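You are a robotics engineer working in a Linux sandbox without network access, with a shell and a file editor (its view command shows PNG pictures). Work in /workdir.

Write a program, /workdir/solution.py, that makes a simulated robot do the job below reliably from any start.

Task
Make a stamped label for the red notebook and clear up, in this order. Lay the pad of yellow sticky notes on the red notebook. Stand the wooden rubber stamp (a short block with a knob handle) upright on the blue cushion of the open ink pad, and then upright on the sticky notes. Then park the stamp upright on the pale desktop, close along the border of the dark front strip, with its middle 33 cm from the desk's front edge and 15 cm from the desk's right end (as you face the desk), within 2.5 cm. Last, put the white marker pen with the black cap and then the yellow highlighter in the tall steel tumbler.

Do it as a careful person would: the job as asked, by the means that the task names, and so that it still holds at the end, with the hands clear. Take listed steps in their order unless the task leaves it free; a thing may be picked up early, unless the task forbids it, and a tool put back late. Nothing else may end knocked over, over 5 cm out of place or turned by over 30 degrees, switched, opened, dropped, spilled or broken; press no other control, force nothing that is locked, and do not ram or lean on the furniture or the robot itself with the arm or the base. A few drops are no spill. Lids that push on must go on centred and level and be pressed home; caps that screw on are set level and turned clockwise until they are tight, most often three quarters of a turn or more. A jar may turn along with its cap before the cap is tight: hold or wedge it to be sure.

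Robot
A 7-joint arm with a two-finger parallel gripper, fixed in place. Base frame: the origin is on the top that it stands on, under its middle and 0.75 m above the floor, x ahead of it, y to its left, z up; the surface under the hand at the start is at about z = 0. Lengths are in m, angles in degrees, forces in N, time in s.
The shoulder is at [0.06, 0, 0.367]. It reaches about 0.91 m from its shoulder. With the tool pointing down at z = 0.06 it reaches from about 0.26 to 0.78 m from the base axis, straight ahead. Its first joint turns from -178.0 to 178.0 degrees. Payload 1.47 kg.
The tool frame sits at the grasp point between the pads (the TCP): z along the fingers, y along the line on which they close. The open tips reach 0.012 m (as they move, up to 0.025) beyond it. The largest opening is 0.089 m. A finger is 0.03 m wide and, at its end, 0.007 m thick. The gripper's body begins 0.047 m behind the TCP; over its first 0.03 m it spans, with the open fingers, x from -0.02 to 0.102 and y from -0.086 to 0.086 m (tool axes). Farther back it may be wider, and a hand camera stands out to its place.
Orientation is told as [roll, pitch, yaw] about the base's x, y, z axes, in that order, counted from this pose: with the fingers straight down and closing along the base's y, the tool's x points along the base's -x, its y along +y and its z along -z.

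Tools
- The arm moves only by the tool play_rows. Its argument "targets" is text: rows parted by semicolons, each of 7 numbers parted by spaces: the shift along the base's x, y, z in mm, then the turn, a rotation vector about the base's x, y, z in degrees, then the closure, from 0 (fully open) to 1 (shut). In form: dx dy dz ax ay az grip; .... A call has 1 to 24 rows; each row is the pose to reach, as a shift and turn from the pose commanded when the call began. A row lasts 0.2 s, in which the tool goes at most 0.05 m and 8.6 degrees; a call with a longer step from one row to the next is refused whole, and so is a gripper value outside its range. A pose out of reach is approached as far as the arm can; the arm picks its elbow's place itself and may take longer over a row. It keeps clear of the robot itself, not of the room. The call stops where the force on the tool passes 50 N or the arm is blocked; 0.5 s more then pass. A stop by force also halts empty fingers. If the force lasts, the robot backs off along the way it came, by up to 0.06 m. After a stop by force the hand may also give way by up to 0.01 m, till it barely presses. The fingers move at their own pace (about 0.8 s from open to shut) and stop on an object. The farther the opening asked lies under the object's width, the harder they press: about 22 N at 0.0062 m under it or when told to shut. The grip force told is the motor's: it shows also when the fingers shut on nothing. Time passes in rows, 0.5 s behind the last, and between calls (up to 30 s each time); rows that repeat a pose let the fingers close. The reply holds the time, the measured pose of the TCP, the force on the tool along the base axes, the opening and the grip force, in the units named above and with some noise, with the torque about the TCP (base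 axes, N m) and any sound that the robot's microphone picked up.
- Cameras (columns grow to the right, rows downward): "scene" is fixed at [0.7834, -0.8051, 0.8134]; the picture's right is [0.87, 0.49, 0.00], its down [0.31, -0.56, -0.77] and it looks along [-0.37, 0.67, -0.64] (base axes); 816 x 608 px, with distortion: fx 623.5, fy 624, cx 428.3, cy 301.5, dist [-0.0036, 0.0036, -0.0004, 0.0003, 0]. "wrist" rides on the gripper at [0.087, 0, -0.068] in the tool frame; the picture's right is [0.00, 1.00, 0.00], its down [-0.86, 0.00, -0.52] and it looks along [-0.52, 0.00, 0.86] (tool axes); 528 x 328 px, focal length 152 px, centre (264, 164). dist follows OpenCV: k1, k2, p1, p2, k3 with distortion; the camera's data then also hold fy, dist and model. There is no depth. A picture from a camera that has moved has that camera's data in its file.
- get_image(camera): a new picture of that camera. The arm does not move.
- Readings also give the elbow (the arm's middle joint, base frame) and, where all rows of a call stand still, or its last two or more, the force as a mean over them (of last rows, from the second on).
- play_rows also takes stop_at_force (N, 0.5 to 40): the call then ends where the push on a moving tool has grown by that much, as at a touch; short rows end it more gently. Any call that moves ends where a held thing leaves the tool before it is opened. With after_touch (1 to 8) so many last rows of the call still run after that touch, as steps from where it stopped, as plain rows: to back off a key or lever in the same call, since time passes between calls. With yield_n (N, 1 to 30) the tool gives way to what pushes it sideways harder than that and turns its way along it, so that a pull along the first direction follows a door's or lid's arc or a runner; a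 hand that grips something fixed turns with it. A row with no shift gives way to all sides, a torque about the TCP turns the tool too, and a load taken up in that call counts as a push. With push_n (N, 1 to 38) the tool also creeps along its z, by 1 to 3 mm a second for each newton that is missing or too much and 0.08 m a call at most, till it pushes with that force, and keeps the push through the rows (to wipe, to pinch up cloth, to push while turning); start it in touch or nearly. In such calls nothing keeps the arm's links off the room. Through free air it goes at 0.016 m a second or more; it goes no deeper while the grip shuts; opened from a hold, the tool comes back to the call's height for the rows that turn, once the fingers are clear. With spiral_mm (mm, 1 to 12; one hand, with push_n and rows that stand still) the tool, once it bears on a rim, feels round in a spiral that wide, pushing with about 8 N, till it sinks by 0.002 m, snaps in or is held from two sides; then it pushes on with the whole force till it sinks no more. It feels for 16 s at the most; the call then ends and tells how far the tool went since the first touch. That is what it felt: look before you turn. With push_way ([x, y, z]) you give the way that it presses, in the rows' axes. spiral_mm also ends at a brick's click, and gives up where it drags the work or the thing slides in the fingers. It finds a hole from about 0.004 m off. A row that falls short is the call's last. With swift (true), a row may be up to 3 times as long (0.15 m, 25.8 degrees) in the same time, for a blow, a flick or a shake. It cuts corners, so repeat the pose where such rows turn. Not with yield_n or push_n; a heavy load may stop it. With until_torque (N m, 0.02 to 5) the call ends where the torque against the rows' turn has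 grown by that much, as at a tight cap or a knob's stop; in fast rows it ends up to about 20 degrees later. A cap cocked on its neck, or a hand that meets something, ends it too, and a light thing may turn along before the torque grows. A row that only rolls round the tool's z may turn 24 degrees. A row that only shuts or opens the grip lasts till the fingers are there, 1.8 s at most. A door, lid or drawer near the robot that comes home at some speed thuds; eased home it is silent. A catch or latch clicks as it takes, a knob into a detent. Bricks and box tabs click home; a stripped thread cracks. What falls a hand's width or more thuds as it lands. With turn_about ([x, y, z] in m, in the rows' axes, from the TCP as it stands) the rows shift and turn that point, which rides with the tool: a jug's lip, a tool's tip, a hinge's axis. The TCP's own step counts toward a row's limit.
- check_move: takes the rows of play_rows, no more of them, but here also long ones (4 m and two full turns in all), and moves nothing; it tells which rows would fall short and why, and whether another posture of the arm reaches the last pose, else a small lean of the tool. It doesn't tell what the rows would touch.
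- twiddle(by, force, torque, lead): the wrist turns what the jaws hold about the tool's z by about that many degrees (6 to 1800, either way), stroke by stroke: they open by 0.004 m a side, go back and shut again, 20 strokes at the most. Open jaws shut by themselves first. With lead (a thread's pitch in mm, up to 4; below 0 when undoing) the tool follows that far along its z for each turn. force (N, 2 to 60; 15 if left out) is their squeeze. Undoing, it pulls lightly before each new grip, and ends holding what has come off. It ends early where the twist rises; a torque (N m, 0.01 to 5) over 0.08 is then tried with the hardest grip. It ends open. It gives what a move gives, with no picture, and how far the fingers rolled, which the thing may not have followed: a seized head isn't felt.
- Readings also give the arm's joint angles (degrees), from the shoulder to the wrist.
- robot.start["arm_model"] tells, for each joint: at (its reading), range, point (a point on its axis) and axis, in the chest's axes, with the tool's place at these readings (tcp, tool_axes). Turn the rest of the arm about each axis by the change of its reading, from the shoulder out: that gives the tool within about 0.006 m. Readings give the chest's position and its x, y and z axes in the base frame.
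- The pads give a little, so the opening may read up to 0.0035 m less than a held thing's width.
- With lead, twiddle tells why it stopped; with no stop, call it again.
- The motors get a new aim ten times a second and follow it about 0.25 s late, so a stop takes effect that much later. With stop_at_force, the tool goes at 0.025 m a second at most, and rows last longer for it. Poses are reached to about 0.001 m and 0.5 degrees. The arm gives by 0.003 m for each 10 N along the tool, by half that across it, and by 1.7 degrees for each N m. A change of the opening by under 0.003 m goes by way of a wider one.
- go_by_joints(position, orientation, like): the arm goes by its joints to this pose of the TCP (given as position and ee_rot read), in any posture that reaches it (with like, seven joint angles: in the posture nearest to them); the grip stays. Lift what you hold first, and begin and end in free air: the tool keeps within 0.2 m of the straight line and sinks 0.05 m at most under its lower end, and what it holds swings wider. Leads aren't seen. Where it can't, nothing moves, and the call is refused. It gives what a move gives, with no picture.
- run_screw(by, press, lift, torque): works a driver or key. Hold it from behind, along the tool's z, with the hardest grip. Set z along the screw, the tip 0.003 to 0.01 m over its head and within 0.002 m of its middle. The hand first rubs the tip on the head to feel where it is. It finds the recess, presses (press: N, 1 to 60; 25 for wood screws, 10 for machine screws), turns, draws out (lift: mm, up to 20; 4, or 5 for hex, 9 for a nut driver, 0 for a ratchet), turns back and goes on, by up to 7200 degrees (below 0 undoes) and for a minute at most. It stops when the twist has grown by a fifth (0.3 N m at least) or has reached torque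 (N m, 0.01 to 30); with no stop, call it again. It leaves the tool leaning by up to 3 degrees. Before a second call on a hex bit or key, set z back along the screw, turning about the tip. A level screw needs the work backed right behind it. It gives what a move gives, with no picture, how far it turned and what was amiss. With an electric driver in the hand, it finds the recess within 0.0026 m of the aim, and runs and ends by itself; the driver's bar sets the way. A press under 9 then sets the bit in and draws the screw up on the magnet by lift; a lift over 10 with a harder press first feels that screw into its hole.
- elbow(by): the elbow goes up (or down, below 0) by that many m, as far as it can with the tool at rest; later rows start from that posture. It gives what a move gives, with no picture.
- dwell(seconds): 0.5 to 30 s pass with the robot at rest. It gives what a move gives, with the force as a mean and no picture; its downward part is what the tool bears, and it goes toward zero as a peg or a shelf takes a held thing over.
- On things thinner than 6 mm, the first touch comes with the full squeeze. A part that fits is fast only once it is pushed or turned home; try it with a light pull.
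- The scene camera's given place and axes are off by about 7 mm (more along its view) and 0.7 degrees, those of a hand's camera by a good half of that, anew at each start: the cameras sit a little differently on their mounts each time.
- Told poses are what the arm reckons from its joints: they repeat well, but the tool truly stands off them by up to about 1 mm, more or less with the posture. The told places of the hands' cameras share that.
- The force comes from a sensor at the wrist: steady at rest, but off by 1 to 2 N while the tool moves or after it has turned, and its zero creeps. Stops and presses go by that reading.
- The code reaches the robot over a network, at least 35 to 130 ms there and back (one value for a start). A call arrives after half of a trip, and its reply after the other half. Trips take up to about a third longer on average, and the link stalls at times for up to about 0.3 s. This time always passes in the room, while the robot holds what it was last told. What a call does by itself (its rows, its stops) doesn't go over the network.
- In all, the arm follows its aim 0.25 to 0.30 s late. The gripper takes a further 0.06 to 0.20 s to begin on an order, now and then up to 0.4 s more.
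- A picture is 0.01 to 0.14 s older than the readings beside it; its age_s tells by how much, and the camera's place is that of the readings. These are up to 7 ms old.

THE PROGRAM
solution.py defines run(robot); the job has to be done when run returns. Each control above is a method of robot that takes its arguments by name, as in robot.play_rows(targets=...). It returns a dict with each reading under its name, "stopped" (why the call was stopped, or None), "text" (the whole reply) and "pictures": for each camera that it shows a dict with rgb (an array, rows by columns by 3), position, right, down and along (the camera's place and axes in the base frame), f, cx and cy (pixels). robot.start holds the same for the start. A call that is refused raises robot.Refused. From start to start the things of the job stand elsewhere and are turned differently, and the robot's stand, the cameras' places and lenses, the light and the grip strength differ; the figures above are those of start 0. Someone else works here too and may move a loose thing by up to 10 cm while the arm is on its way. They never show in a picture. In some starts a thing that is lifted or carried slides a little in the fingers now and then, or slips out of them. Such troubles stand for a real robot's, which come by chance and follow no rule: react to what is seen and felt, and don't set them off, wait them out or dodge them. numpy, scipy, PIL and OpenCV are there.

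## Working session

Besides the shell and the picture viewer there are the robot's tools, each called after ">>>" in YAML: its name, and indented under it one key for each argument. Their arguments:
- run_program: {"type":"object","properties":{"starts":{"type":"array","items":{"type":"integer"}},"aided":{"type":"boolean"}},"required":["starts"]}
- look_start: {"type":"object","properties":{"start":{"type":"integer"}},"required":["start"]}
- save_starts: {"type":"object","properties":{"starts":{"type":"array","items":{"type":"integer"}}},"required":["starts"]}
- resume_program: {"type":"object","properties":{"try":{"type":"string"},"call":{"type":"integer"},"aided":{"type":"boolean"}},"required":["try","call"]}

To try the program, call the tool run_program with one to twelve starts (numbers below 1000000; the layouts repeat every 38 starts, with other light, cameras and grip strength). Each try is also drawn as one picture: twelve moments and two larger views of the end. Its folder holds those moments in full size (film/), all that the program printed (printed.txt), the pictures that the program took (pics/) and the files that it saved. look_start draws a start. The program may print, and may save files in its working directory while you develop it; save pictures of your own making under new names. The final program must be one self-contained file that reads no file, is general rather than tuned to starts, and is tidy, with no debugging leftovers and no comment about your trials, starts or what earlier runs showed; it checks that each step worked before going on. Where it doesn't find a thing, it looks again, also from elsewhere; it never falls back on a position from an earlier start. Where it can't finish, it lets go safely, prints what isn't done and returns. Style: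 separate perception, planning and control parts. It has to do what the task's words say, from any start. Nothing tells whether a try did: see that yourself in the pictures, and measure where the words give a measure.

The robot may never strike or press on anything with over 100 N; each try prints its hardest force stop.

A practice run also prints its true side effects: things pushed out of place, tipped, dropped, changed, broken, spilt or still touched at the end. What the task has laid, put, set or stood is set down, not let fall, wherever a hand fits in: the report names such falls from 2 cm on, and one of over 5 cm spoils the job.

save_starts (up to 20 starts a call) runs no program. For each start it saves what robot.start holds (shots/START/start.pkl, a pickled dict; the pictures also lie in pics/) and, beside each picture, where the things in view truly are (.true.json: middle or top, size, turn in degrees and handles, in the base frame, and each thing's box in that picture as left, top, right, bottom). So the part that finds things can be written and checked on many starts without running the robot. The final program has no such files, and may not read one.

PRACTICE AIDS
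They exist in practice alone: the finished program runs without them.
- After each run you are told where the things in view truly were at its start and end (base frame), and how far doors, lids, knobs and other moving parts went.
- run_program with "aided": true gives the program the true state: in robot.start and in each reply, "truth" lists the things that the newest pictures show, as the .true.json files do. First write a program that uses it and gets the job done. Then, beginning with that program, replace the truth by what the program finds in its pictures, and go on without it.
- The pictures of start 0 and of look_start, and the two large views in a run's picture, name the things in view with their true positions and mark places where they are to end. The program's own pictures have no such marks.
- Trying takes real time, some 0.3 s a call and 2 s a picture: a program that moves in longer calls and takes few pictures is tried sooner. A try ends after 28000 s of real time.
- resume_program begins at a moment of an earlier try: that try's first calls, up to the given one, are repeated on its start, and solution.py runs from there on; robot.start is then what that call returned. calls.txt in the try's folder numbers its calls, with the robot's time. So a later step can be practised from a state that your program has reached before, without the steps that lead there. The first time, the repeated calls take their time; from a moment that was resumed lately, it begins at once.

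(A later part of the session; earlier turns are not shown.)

View /tmp/ex.jpg

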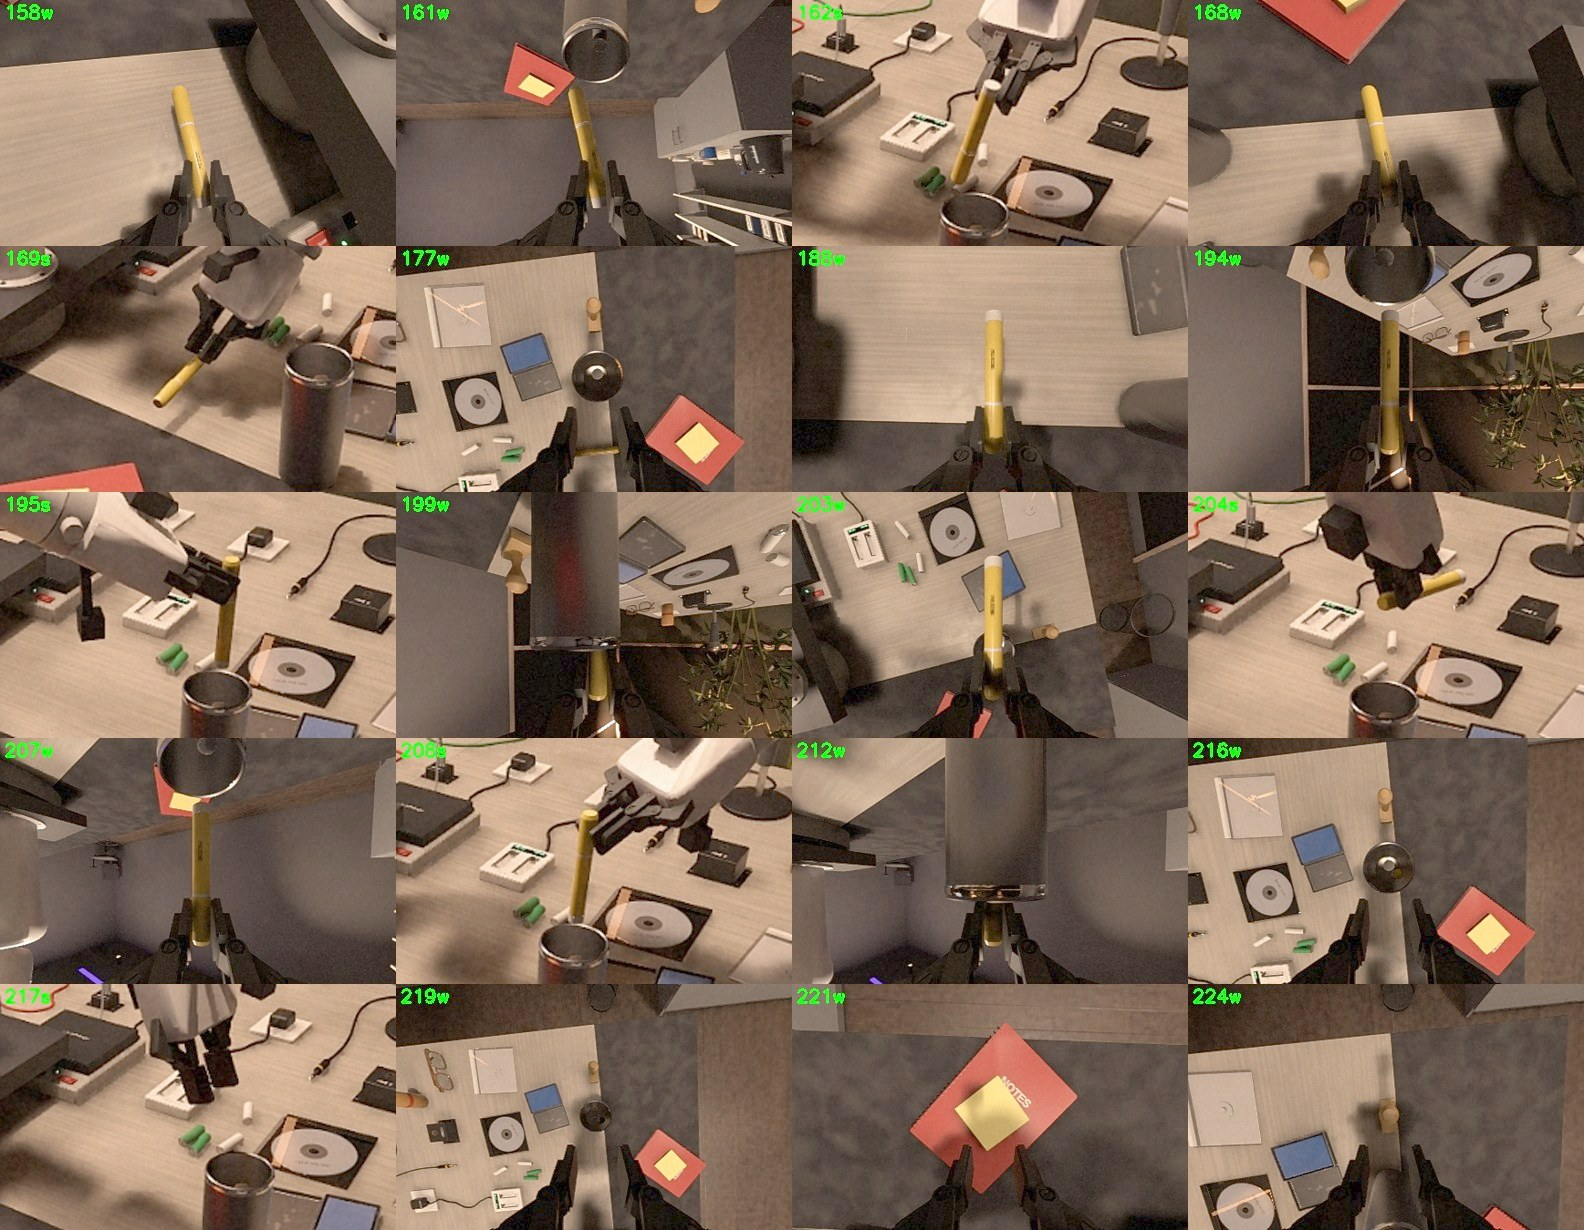

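```bash
cd /workdir; python3 - <<'EOF'
import cv2,numpy as np
ims=[]
for n in (177,216):
    im=cv2.imread('runs/039_start189/pics/%03d_wrist.png'%n)[95:185,220:310]
    im=np.clip(255*(im/255.)**.5,0,255).astype(np.uint8); ims.append(cv2.resize(im,(450,450),interpolation=cv2.INTER_CUBIC))
cv2.imwrite('/tmp/ex.jpg',np.hstack(ims),[1,90])
EOF
```

```text
(no output)
```

>>> run_program:
  starts: [192,193,194,195,196,197,198,199,200,201,202,203]

```text
start 192: the program ran to its end; ended at 280 s after 167 calls; force stops 0; side effects: none; picture: runs/040_start192/film.png
truly, at the start (base frame, m): sticky notes middle [0.871, -0.123, 0.005], turned 9.0 degrees; notebook middle [0.486, -0.223, 0.007], turned -63.0 degrees; rubber stamp middle [0.844, -0.247, 0.039], turned 0.0 degrees; ink pad top [0.649, 0.071, 0.014], turned -109.0 degrees; desk right wing top [0.1, 0.02, 0.0], turned 0.0 degrees; marker pen middle [0.378, 0.079, 0.009], turned 113.0 degrees; steel tumbler middle [0.524, -0.026, 0.08], turned 124.0 degrees; highlighter middle [0.159, -0.222, 0.009], turned 71.0 degrees
truly, at the end (base frame, m): sticky notes middle [0.489, -0.224, 0.018], turned -153.0 degrees; notebook middle [0.486, -0.223, 0.007], turned -63.0 degrees; rubber stamp middle [0.8, -0.058, 0.039], turned -177.0 degrees; ink pad top [0.649, 0.071, 0.014], turned -109.0 degrees; desk right wing top [0.1, 0.02, 0.0], turned 0.0 degrees; marker pen middle [0.526, -0.027, 0.072], turned -51.0 degrees; steel tumbler middle [0.524, -0.026, 0.08], turned 124.0 degrees; highlighter middle [0.516, -0.011, 0.065], turned 60.0 degrees
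truly, parts that move: disc write button slides from 0 (shut) to 2 (open) mm: -0 at the start, -0 to -0 on the way, -0 at the end; black disc case lid turns from 0 (shut) to 170 (open) degrees: -0 at the start, -0 to -0 on the way, -0 at the end; right charger spring contact slides from 0 (shut) to 4 (open) mm: -0 at the start, -0 to -0 on the way, -0 at the end; white disc case lid turns from 0 (shut) to 170 (open) degrees: -0 at the start, -0 to -0 on the way, -0 at the end; disc writer lid turns from 0 (shut) to 100 (open) degrees: -0 at the start, -0 to -0 on the way, -0 at the end; left charger spring contact slides from 0 (shut) to 4 (open) mm: -0 at the start, -0 to -0 on the way, -0 at the end
Trouble: the sticky notes slipped out of the fingers.

start 193: the program ran to its end; ended at 303 s after 182 calls; force stops 0; side effects: none; picture: runs/040_start193/film.png
truly, at the start (base frame, m): sticky notes middle [0.888, -0.133, 0.005], turned -98.0 degrees; notebook middle [0.556, -0.139, 0.007], turned -115.0 degrees; rubber stamp middle [0.752, -0.175, 0.039], turned 0.0 degrees; ink pad top [0.693, 0.027, 0.014], turned -3.0 degrees; desk right wing top [0.1, 0.02, 0.0], turned 0.0 degrees; marker pen middle [0.273, 0.06, 0.009], turned 151.0 degrees; steel tumbler middle [0.506, 0.037, 0.08], turned -104.0 degrees; highlighter middle [0.233, -0.301, 0.009], turned 132.0 degrees
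truly, at the end (base frame, m): sticky notes middle [0.555, -0.142, 0.018], turned 145.0 degrees; notebook middle [0.556, -0.139, 0.007], turned -115.0 degrees; rubber stamp middle [0.797, -0.058, 0.039], turned 180.0 degrees; ink pad top [0.693, 0.027, 0.014], turned -3.0 degrees; desk right wing top [0.1, 0.02, 0.0], turned 0.0 degrees; marker pen middle [0.518, 0.043, 0.072], turned -156.0 degrees; steel tumbler middle [0.506, 0.037, 0.08], turned -104.0 degrees; highlighter middle [0.493, 0.049, 0.065], turned 98.0 degrees
truly, parts that move: right charger spring contact slides from 0 (shut) to 4 (open) mm: -0 at the start, -0 to -0 on the way, -0 at the end; disc write button slides from 0 (shut) to 2 (open) mm: -0 at the start, -0 to -0 on the way, -0 at the end; white disc case lid turns from 0 (shut) to 170 (open) degrees: -0 at the start, -0 to -0 on the way, -0 at the end; black disc case lid turns from 0 (shut) to 170 (open) degrees: -0 at the start, -0 to -0 on the way, -0 at the end; left charger spring contact slides from 0 (shut) to 4 (open) mm: -0 at the start, -0 to -0 on the way, -0 at the end; disc writer lid turns from 0 (shut) to 100 (open) degrees: -0 at the start, -0 to -0 on the way, -0 at the end
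Trouble: the sticky notes slipped out of the fingers.
Trouble: the highlighter slipped out of the fingers.

start 194: the program ran to its end; ended at 317 s after 192 calls; force stops 0; side effects: none; picture: runs/040_start194/film.png
truly, at the start (base frame, m): sticky notes middle [0.73, -0.114, 0.005], turned 157.0 degrees; notebook middle [0.536, -0.168, 0.007], turned -135.0 degrees; rubber stamp middle [0.688, -0.333, 0.039], turned 0.0 degrees; ink pad top [0.853, 0.09, 0.014], turned -114.0 degrees; desk right wing top [0.15, 0.02, 0.0], turned 0.0 degrees; marker pen middle [0.313, 0.088, 0.009], turned -140.0 degrees; steel tumbler middle [0.618, 0.112, 0.08], turned -120.0 degrees; highlighter middle [0.201, -0.196, 0.009], turned 89.0 degrees; disc write button middle [0.294, 0.2, 0.032], slid to -0.0 (shut 0.0, open 0.002); disc writer lid middle [0.24, 0.293, 0.048], turned to -0.0 degrees (shut 0.0, open 100.0); left charger spring contact middle [0.432, 0.306, 0.02], slid to -0.0 (shut 0.0, open 0.004); battery charger middle [0.45, 0.289, 0.012], turned 0.0 degrees
truly, at the end (base frame, m): sticky notes middle [0.537, -0.172, 0.018], turned 135.0 degrees; notebook middle [0.536, -0.168, 0.007], turned -135.0 degrees; rubber stamp middle [0.851, -0.057, 0.039], turned 130.0 degrees; ink pad top [0.852, 0.09, 0.014], turned -114.0 degrees; desk right wing top [0.15, 0.02, 0.0], turned 0.0 degrees; marker pen middle [0.623, 0.114, 0.072], turned -57.0 degrees; steel tumbler middle [0.618, 0.112, 0.08], turned -120.0 degrees; highlighter middle [0.605, 0.123, 0.065], turned 73.0 degrees
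truly, parts that move: disc write button slides from 0 (shut) to 2 (open) mm: -0 at the start, -0 to -0 on the way, -0 at the end; disc writer lid turns from 0 (shut) to 100 (open) degrees: -0 at the start, -0 to -0 on the way, -0 at the end; left charger spring contact slides from 0 (shut) to 4 (open) mm: -0 at the start, -0 to -0 on the way, -0 at the end; black disc case lid turns from 0 (shut) to 170 (open) degrees: -0 at the start, -0 to -0 on the way, -0 at the end; right charger spring contact slides from 0 (shut) to 4 (open) mm: -0 at the start, -0 to -0 on the way, -0 at the end; white disc case lid turns from 0 (shut) to 170 (open) degrees: -0 at the start, -0 to -0 on the way, -0 at the end
Trouble: the sticky notes slipped out of the fingers.
Trouble: the rubber stamp slipped out of the fingers.

start 195: the program ran to its end; ended at 261 s after 150 calls; force stops 0; side effects: none; picture: runs/040_start195/film.png
truly, at the start (base frame, m): sticky notes middle [0.742, -0.35, 0.005], turned -91.0 degrees; notebook middle [0.571, -0.221, 0.007], turned -161.0 degrees; rubber stamp middle [0.776, -0.262, 0.039], turned 0.0 degrees; ink pad top [0.873, 0.07, 0.014], turned 82.0 degrees; desk right wing top [0.15, 0.02, 0.0], turned 0.0 degrees; marker pen middle [0.442, -0.014, 0.009], turned 179.0 degrees; steel tumbler middle [0.577, 0.017, 0.08], turned 97.0 degrees; highlighter middle [0.325, -0.083, 0.009], turned -10.0 degrees
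truly, at the end (base frame, m): sticky notes middle [0.567, -0.223, 0.018], turned 8.0 degrees; notebook middle [0.571, -0.221, 0.007], turned -162.0 degrees; rubber stamp middle [0.85, -0.06, 0.039], turned -179.0 degrees; ink pad top [0.872, 0.07, 0.014], turned 82.0 degrees; desk right wing top [0.15, 0.02, 0.0], turned 0.0 degrees; steel tumbler middle [0.577, 0.017, 0.08], turned 97.0 degrees; highlighter middle [0.562, 0.028, 0.065], turned -87.0 degrees
truly, parts that move: disc write button slides from 0 (shut) to 2 (open) mm: -0 at the start, -0 to -0 on the way, -0 at the end; black disc case lid turns from 0 (shut) to 170 (open) degrees: -0 at the start, -0 to -0 on the way, -0 at the end; right charger spring contact slides from 0 (shut) to 4 (open) mm: -0 at the start, -0 to -0 on the way, -0 at the end; left charger spring contact slides from 0 (shut) to 4 (open) mm: -0 at the start, -0 to -0 on the way, -0 at the end; white disc case lid turns from 0 (shut) to 170 (open) degrees: -0 at the start, -0 to -0 on the way, -0 at the end; disc writer lid turns from 0 (shut) to 100 (open) degrees: -0 at the start, -0 to -0 on the way, -0 at the end

start 196: the program ran to its end; ended at 259 s after 155 calls; force stops 0; side effects: none; picture: runs/040_start196/film.png
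truly, at the start (base frame, m): sticky notes middle [0.84, -0.233, 0.005], turned -35.0 degrees; notebook middle [0.642, -0.182, 0.007], turned 174.0 degrees; rubber stamp middle [0.783, -0.077, 0.039], turned 0.0 degrees; ink pad top [0.609, 0.074, 0.014], turned -164.0 degrees; marker pen middle [0.231, -0.015, 0.009], turned 64.0 degrees; steel tumbler middle [0.337, 0.128, 0.08], turned 37.0 degrees; highlighter middle [0.278, -0.16, 0.009], turned 96.0 degrees
truly, at the end (base frame, m): sticky notes middle [0.641, -0.183, 0.018], turned -107.0 degrees; notebook middle [0.642, -0.182, 0.007], turned 174.0 degrees; rubber stamp middle [0.804, -0.061, 0.039], turned 0.0 degrees; ink pad top [0.609, 0.074, 0.014], turned -164.0 degrees; desk right wing top [0.1, 0.02, 0.0], turned 0.0 degrees; steel tumbler middle [0.337, 0.128, 0.08], turned 37.0 degrees; highlighter middle [0.317, 0.136, 0.065], turned 127.0 degrees
truly, parts that move: right charger spring contact slides from 0 (shut) to 4 (open) mm: -0 at the start, -0 to -0 on the way, -0 at the end; disc write button slides from 0 (shut) to 2 (open) mm: -0 at the start, -0 to -0 on the way, -0 at the end; black disc case lid turns from 0 (shut) to 170 (open) degrees: -0 at the start, -0 to -0 on the way, -0 at the end; white disc case lid turns from 0 (shut) to 170 (open) degrees: -0 at the start, -0 to -0 on the way, -0 at the end; disc writer lid turns from 0 (shut) to 100 (open) degrees: -0 at the start, -0 to -0 on the way, -0 at the end; left charger spring contact slides from 0 (shut) to 4 (open) mm: -0 at the start, -0 to -0 on the way, -0 at the end

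start 197: the program ran to its end; ended at 265 s after 150 calls; force stops 0; side effects: none; picture: runs/040_start197/film.png
truly, at the start (base frame, m): sticky notes middle [0.754, -0.308, 0.005], turned -128.0 degrees; notebook middle [0.45, -0.2, 0.007], turned 0.0 degrees; rubber stamp middle [0.75, -0.078, 0.039], turned 0.0 degrees; ink pad top [0.789, 0.107, 0.014], turned 114.0 degrees; marker pen middle [0.433, 0.017, 0.009], turned -27.0 degrees; steel tumbler middle [0.248, 0.098, 0.08], turned -46.0 degrees; highlighter middle [0.32, -0.203, 0.009], turned -121.0 degrees
truly, at the end (base frame, m): sticky notes middle [0.453, -0.2, 0.018], turned 0.0 degrees; notebook middle [0.45, -0.2, 0.007], turned 0.0 degrees; rubber stamp middle [0.751, -0.059, 0.039], turned 0.0 degrees; ink pad top [0.789, 0.107, 0.014], turned 114.0 degrees; marker pen middle [0.26, 0.106, 0.072], turned 45.0 degrees; steel tumbler middle [0.248, 0.098, 0.08], turned -46.0 degrees; highlighter middle [0.231, 0.1, 0.065], turned 172.0 degrees
truly, parts that move: black disc case lid turns from 0 (shut) to 170 (open) degrees: -0 at the start, -0 to -0 on the way, -0 at the end; right charger spring contact slides from 0 (shut) to 4 (open) mm: -0 at the start, -0 to -0 on the way, -0 at the end; white disc case lid turns from 0 (shut) to 170 (open) degrees: -0 at the start, -0 to -0 on the way, -0 at the end; left charger spring contact slides from 0 (shut) to 4 (open) mm: -0 at the start, -0 to -0 on the way, -0 at the end; disc writer lid turns from 0 (shut) to 100 (open) degrees: -0 at the start, -0 to -0 on the way, -0 at the end; disc write button slides from 0 (shut) to 2 (open) mm: -0 at the start, -0 to -0 on the way, -0 at the end

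start 198: the program ran to its end; ended at 308 s after 178 calls; force stops 0; side effects: none; picture: runs/040_start198/film.png
truly, at the start (base frame, m): sticky notes middle [0.599, -0.182, 0.005], turned 0.0 degrees; notebook middle [0.562, -0.339, 0.007], turned 89.0 degrees; rubber stamp middle [0.655, -0.09, 0.039], turned 0.0 degrees; ink pad top [0.623, 0.02, 0.014], turned -84.0 degrees; desk right wing top [0.1, 0.02, 0.0], turned 0.0 degrees; marker pen middle [0.342, -0.015, 0.009], turned -140.0 degrees; steel tumbler middle [0.496, 0.079, 0.08], turned 106.0 degrees; highlighter middle [0.304, 0.091, 0.009], turned 157.0 degrees; disc write button middle [0.244, 0.2, 0.032], slid to -0.0 (shut 0.0, open 0.002); rechargeable cell middle [0.467, 0.199, 0.007], turned -6.0 degrees; rechargeable cell middle [0.488, 0.184, 0.007], turned 5.0 degrees; left charger spring contact middle [0.382, 0.306, 0.02], slid to -0.0 (shut 0.0, open 0.004); battery charger middle [0.4, 0.289, 0.012], turned 0.0 degrees; right charger spring contact middle [0.418, 0.306, 0.02], slid to -0.0 (shut 0.0, open 0.004); rechargeable cell middle [0.523, 0.21, 0.007], turned -9.0 degrees; disc writer lid middle [0.19, 0.293, 0.048], turned to -0.0 degrees (shut 0.0, open 100.0)
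truly, at the end (base frame, m): sticky notes middle [0.564, -0.336, 0.018], turned -1.0 degrees; notebook middle [0.562, -0.339, 0.007], turned 89.0 degrees; rubber stamp middle [0.801, -0.057, 0.039], turned -9.0 degrees; ink pad top [0.623, 0.02, 0.014], turned -84.0 degrees; desk right wing top [0.1, 0.02, 0.0], turned 0.0 degrees; marker pen middle [0.485, 0.073, 0.071], turned 25.0 degrees; steel tumbler middle [0.496, 0.079, 0.08], turned 106.0 degrees; highlighter middle [0.482, 0.094, 0.065], turned 77.0 degrees
truly, parts that move: disc write button slides from 0 (shut) to 2 (open) mm: -0 at the start, -0 to -0 on the way, -0 at the end; left charger spring contact slides from 0 (shut) to 4 (open) mm: -0 at the start, -0 to -0 on the way, -0 at the end; right charger spring contact slides from 0 (shut) to 4 (open) mm: -0 at the start, -0 to -0 on the way, -0 at the end; disc writer lid turns from 0 (shut) to 100 (open) degrees: -0 at the start, -0 to -0 on the way, -0 at the end; black disc case lid turns from 0 (shut) to 170 (open) degrees: -0 at the start, -0 to -0 on the way, -0 at the end; white disc case lid turns from 0 (shut) to 170 (open) degrees: -0 at the start, -0 to -0 on the way, -0 at the end
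Trouble: the rubber stamp slipped out of the fingers.
Trouble: the rubber stamp slipped out of the fingers.

start 199: the program ran to its end; ended at 421 s after 233 calls; force stops 0; side effects: none; picture: runs/040_start199/film.png
truly, at the start (base frame, m): sticky notes middle [0.82, -0.206, 0.005], turned -128.0 degrees; notebook middle [0.622, -0.32, 0.007], turned -82.0 degrees; rubber stamp middle [0.957, -0.023, 0.039], turned 0.0 degrees; ink pad top [0.769, 0.009, 0.014], turned 109.0 degrees; desk right wing top [0.2, 0.02, 0.0], turned 0.0 degrees; marker pen middle [0.254, -0.047, 0.009], turned 35.0 degrees; steel tumbler middle [0.443, 0.112, 0.08], turned 32.0 degrees; highlighter middle [0.588, -0.161, 0.009], turned -41.0 degrees; disc write button middle [0.344, 0.2, 0.032], slid to -0.0 (shut 0.0, open 0.002); rechargeable cell middle [0.567, 0.199, 0.007], turned -6.0 degrees; left charger spring contact middle [0.482, 0.306, 0.02], slid to -0.0 (shut 0.0, open 0.004); right charger spring contact middle [0.518, 0.306, 0.02], slid to -0.0 (shut 0.0, open 0.004); rechargeable cell middle [0.588, 0.184, 0.007], turned 5.0 degrees; battery charger middle [0.5, 0.289, 0.012], turned 0.0 degrees; disc writer lid middle [0.29, 0.293, 0.048], turned to -0.0 degrees (shut 0.0, open 100.0); rechargeable cell middle [0.623, 0.21, 0.007], turned -9.0 degrees
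truly, at the end (base frame, m): sticky notes middle [0.623, -0.323, 0.018], turned 178.0 degrees; notebook middle [0.622, -0.32, 0.007], turned -82.0 degrees; rubber stamp middle [0.901, -0.059, 0.039], turned -170.0 degrees; ink pad top [0.769, 0.009, 0.014], turned 109.0 degrees; desk right wing top [0.2, 0.02, 0.0], turned 0.0 degrees; steel tumbler middle [0.443, 0.112, 0.08], turned 32.0 degrees; highlighter middle [0.427, 0.123, 0.065], turned 122.0 degrees
truly, parts that move: disc write button slides from 0 (shut) to 2 (open) mm: -0 at the start, -0 to -0 on the way, -0 at the end; left charger spring contact slides from 0 (shut) to 4 (open) mm: -0 at the start, -0 to -0 on the way, -0 at the end; right charger spring contact slides from 0 (shut) to 4 (open) mm: -0 at the start, -0 to -0 on the way, -0 at the end; disc writer lid turns from 0 (shut) to 100 (open) degrees: -0 at the start, -0 to -0 on the way, -0 at the end; white disc case lid turns from 0 (shut) to 170 (open) degrees: -0 at the start, -0 to -0 on the way, -0 at the end; black disc case lid turns from 0 (shut) to 170 (open) degrees: -0 at the start, -0 to -0 on the way, -0 at the end

start 200: the program ran to its end; ended at 274 s after 153 calls; force stops 0; side effects: none; picture: runs/040_start200/film.png
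truly, at the start (base frame, m): sticky notes middle [0.805, -0.359, 0.005], turned -90.0 degrees; notebook middle [0.476, -0.148, 0.007], turned -74.0 degrees; rubber stamp middle [0.871, -0.23, 0.039], turned 0.0 degrees; ink pad top [0.689, 0.094, 0.014], turned -135.0 degrees; marker pen middle [0.205, -0.085, 0.009], turned 173.0 degrees; steel tumbler middle [0.452, 0.098, 0.08], turned 97.0 degrees; highlighter middle [0.428, -0.009, 0.009], turned -3.0 degrees
truly, at the end (base frame, m): sticky notes middle [0.478, -0.153, 0.018], turned -64.0 degrees; notebook middle [0.476, -0.148, 0.007], turned -74.0 degrees; rubber stamp middle [0.799, -0.059, 0.039], turned 1.0 degrees; ink pad top [0.689, 0.094, 0.014], turned -135.0 degrees; desk right wing top [0.1, 0.02, 0.0], turned 0.0 degrees; steel tumbler middle [0.452, 0.098, 0.08], turned 97.0 degrees; highlighter middle [0.438, 0.107, 0.065], turned 72.0 degrees
truly, parts that move: disc write button slides from 0 (shut) to 2 (open) mm: -0 at the start, -0 to -0 on the way, -0 at the end; black disc case lid turns from 0 (shut) to 170 (open) degrees: -0 at the start, -0 to -0 on the way, -0 at the end; left charger spring contact slides from 0 (shut) to 4 (open) mm: -0 at the start, -0 to -0 on the way, -0 at the end; right charger spring contact slides from 0 (shut) to 4 (open) mm: -0 at the start, -0 to -0 on the way, -0 at the end; white disc case lid turns from 0 (shut) to 170 (open) degrees: -0 at the start, -0 to -0 on the way, -0 at the end; disc writer lid turns from 0 (shut) to 100 (open) degrees: -0 at the start, -0 to -0 on the way, -0 at the end

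start 201: the program ran to its end; ended at 257 s after 150 calls; force stops 0; side effects: none; picture: runs/040_start201/film.png
truly, at the start (base frame, m): sticky notes middle [0.821, -0.36, 0.005], turned -127.0 degrees; notebook middle [0.418, -0.323, 0.007], turned 79.0 degrees; rubber stamp middle [0.616, -0.021, 0.039], turned 0.0 degrees; ink pad top [0.727, 0.06, 0.014], turned 21.0 degrees; marker pen middle [0.484, -0.074, 0.009], turned -35.0 degrees; steel tumbler middle [0.233, 0.078, 0.08], turned -92.0 degrees; highlighter middle [0.233, -0.047, 0.009], turned -40.0 degrees
truly, at the end (base frame, m): sticky notes middle [0.419, -0.32, 0.018], turned -171.0 degrees; notebook middle [0.418, -0.323, 0.007], turned 79.0 degrees; rubber stamp middle [0.798, -0.058, 0.039], turned -180.0 degrees; ink pad top [0.727, 0.06, 0.014], turned 21.0 degrees; desk right wing top [0.1, 0.02, 0.0], turned 0.0 degrees; steel tumbler middle [0.233, 0.078, 0.08], turned -93.0 degrees; highlighter middle [0.216, 0.086, 0.065], turned 121.0 degrees
truly, parts that move: right charger spring contact slides from 0 (shut) to 4 (open) mm: -0 at the start, -0 to -0 on the way, -0 at the end; disc write button slides from 0 (shut) to 2 (open) mm: -0 at the start, -0 to -0 on the way, -0 at the end; black disc case lid turns from 0 (shut) to 170 (open) degrees: -0 at the start, -0 to -0 on the way, -0 at the end; white disc case lid turns from 0 (shut) to 170 (open) degrees: -0 at the start, -0 to -0 on the way, -0 at the end; left charger spring contact slides from 0 (shut) to 4 (open) mm: -0 at the start, -0 to -0 on the way, -0 at the end; disc writer lid turns from 0 (shut) to 100 (open) degrees: -0 at the start, -0 to -0 on the way, -0 at the end

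start 202: the program ran to its end; ended at 277 s after 171 calls; force stops 0; side effects: none; picture: runs/040_start202/film.png
truly, at the start (base frame, m): sticky notes middle [0.602, -0.358, 0.005], turned 177.0 degrees; notebook middle [0.458, -0.158, 0.007], turned -178.0 degrees; rubber stamp middle [0.7, -0.126, 0.039], turned 0.0 degrees; ink pad top [0.64, 0.076, 0.014], turned 169.0 degrees; marker pen middle [0.262, 0.003, 0.009], turned -8.0 degrees; steel tumbler middle [0.321, 0.138, 0.08], turned 140.0 degrees; highlighter middle [0.091, -0.21, 0.009], turned -152.0 degrees
truly, at the end (base frame, m): sticky notes middle [0.456, -0.161, 0.018], turned -178.0 degrees; notebook middle [0.458, -0.158, 0.007], turned -178.0 degrees; rubber stamp middle [0.752, -0.059, 0.039], turned 1.0 degrees; ink pad top [0.64, 0.076, 0.014], turned 169.0 degrees; marker pen middle [0.331, 0.145, 0.071], turned 35.0 degrees; steel tumbler middle [0.321, 0.138, 0.08], turned 140.0 degrees
truly, parts that move: black disc case lid turns from 0 (shut) to 170 (open) degrees: -0 at the start, -0 to -0 on the way, -0 at the end; right charger spring contact slides from 0 (shut) to 4 (open) mm: -0 at the start, -0 to -0 on the way, -0 at the end; white disc case lid turns from 0 (shut) to 170 (open) degrees: -0 at the start, -0 to -0 on the way, -0 at the end; disc write button slides from 0 (shut) to 2 (open) mm: -0 at the start, -0 to -0 on the way, -0 at the end; left charger spring contact slides from 0 (shut) to 4 (open) mm: -0 at the start, -0 to -0 on the way, -0 at the end; disc writer lid turns from 0 (shut) to 100 (open) degrees: -0 at the start, -0 to -0 on the way, -0 at the end
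Trouble: the highlighter slipped out of the fingers.

start 203: the program ran to its end; ended at 251 s after 153 calls; force stops 0; side effects: none; picture: runs/040_start203/film.png
truly, at the start (base frame, m): sticky notes middle [0.856, -0.221, 0.005], turned -175.0 degrees; notebook middle [0.501, -0.139, 0.007], turned -52.0 degrees; rubber stamp middle [0.689, -0.168, 0.039], turned 0.0 degrees; ink pad top [0.814, 0.04, 0.014], turned 46.0 degrees; desk right wing top [0.1, 0.02, 0.0], turned 0.0 degrees; marker pen middle [0.25, 0.114, 0.009], turned 165.0 degrees; steel tumbler middle [0.546, 0.077, 0.08], turned -42.0 degrees; highlighter middle [0.227, -0.057, 0.009], turned -58.0 degrees; disc write button middle [0.244, 0.2, 0.032], slid to -0.0 (shut 0.0, open 0.002); rechargeable cell middle [0.467, 0.199, 0.007], turned -6.0 degrees; rechargeable cell middle [0.488, 0.184, 0.007], turned 5.0 degrees; battery charger middle [0.4, 0.289, 0.012], turned 0.0 degrees; disc writer lid middle [0.19, 0.293, 0.048], turned to -0.0 degrees (shut 0.0, open 100.0); rechargeable cell middle [0.523, 0.21, 0.007], turned -9.0 degrees
truly, at the end (base frame, m): sticky notes middle [0.505, -0.143, 0.018], turned -81.0 degrees; notebook middle [0.501, -0.139, 0.007], turned -52.0 degrees; rubber stamp middle [0.801, -0.057, 0.039], turned -180.0 degrees; ink pad top [0.814, 0.04, 0.014], turned 46.0 degrees; desk right wing top [0.1, 0.02, 0.0], turned 0.0 degrees; marker pen middle [0.549, 0.078, 0.072], turned 77.0 degrees; steel tumbler middle [0.546, 0.077, 0.08], turned -42.0 degrees; highlighter middle [0.532, 0.09, 0.065], turned 76.0 degrees
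truly, parts that move: disc write button slides from 0 (shut) to 2 (open) mm: -0 at the start, -0 to -0 on the way, -0 at the end; disc writer lid turns from 0 (shut) to 100 (open) degrees: -0 at the start, -0 to -0 on the way, -0 at the end; black disc case lid turns from 0 (shut) to 170 (open) degrees: -0 at the start, -0 to -0 on the way, -0 at the end; right charger spring contact slides from 0 (shut) to 4 (open) mm: -0 at the start, -0 to -0 on the way, -0 at the end; white disc case lid turns from 0 (shut) to 170 (open) degrees: -0 at the start, -0 to -0 on the way, -0 at the end; left charger spring contact slides from 0 (shut) to 4 (open) mm: -0 at the start, -0 to -0 on the way, -0 at the end
```

View /tmp/ex.jpg

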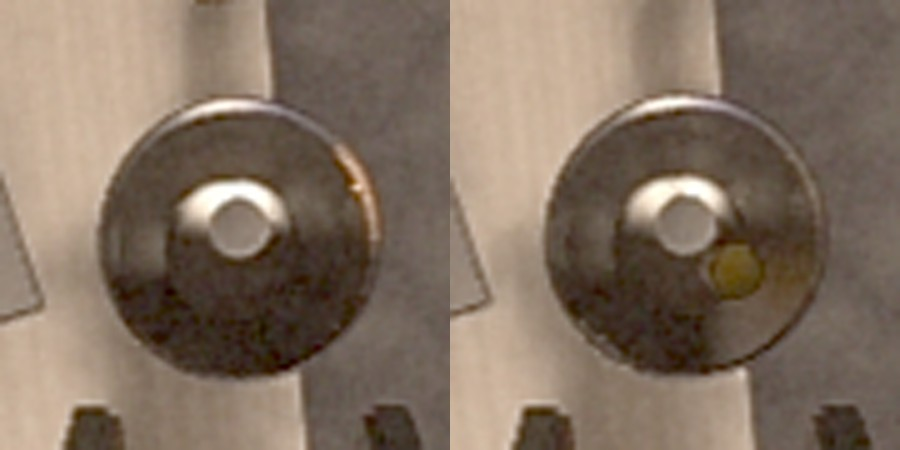

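```bash
cd /workdir; cat > /tmp/ends.txt <<'EOF'
192 .649 .071 .489 -.224 .524 -.026
193 .693 .027 .555 -.142 .506 .037
194 .852 .09 .537 -.172 .618 .112
195 .872 .07 .567 -.223 .577 .017
196 .609 .074 .641 -.183 .337 .128
197 .789 .107 .453 -.2 .248 .098
198 .623 .02 .564 -.336 .496 .079
199 .769 .009 .623 -.323 .443 .112
200 .689 .094 .478 -.153 .452 .098
201 .727 .06 .419 -.32 .233 .078
202 .64 .076 .456 -.161 .321 .138
203 .814 .04 .505 -.143 .546 .077
EOF
sed -i 's#/tmp/ex.jpg#/tmp/ver.jpg#' dev/ver.py; python3 dev/ver.py 040 192 203
```

```text
(no output)
```

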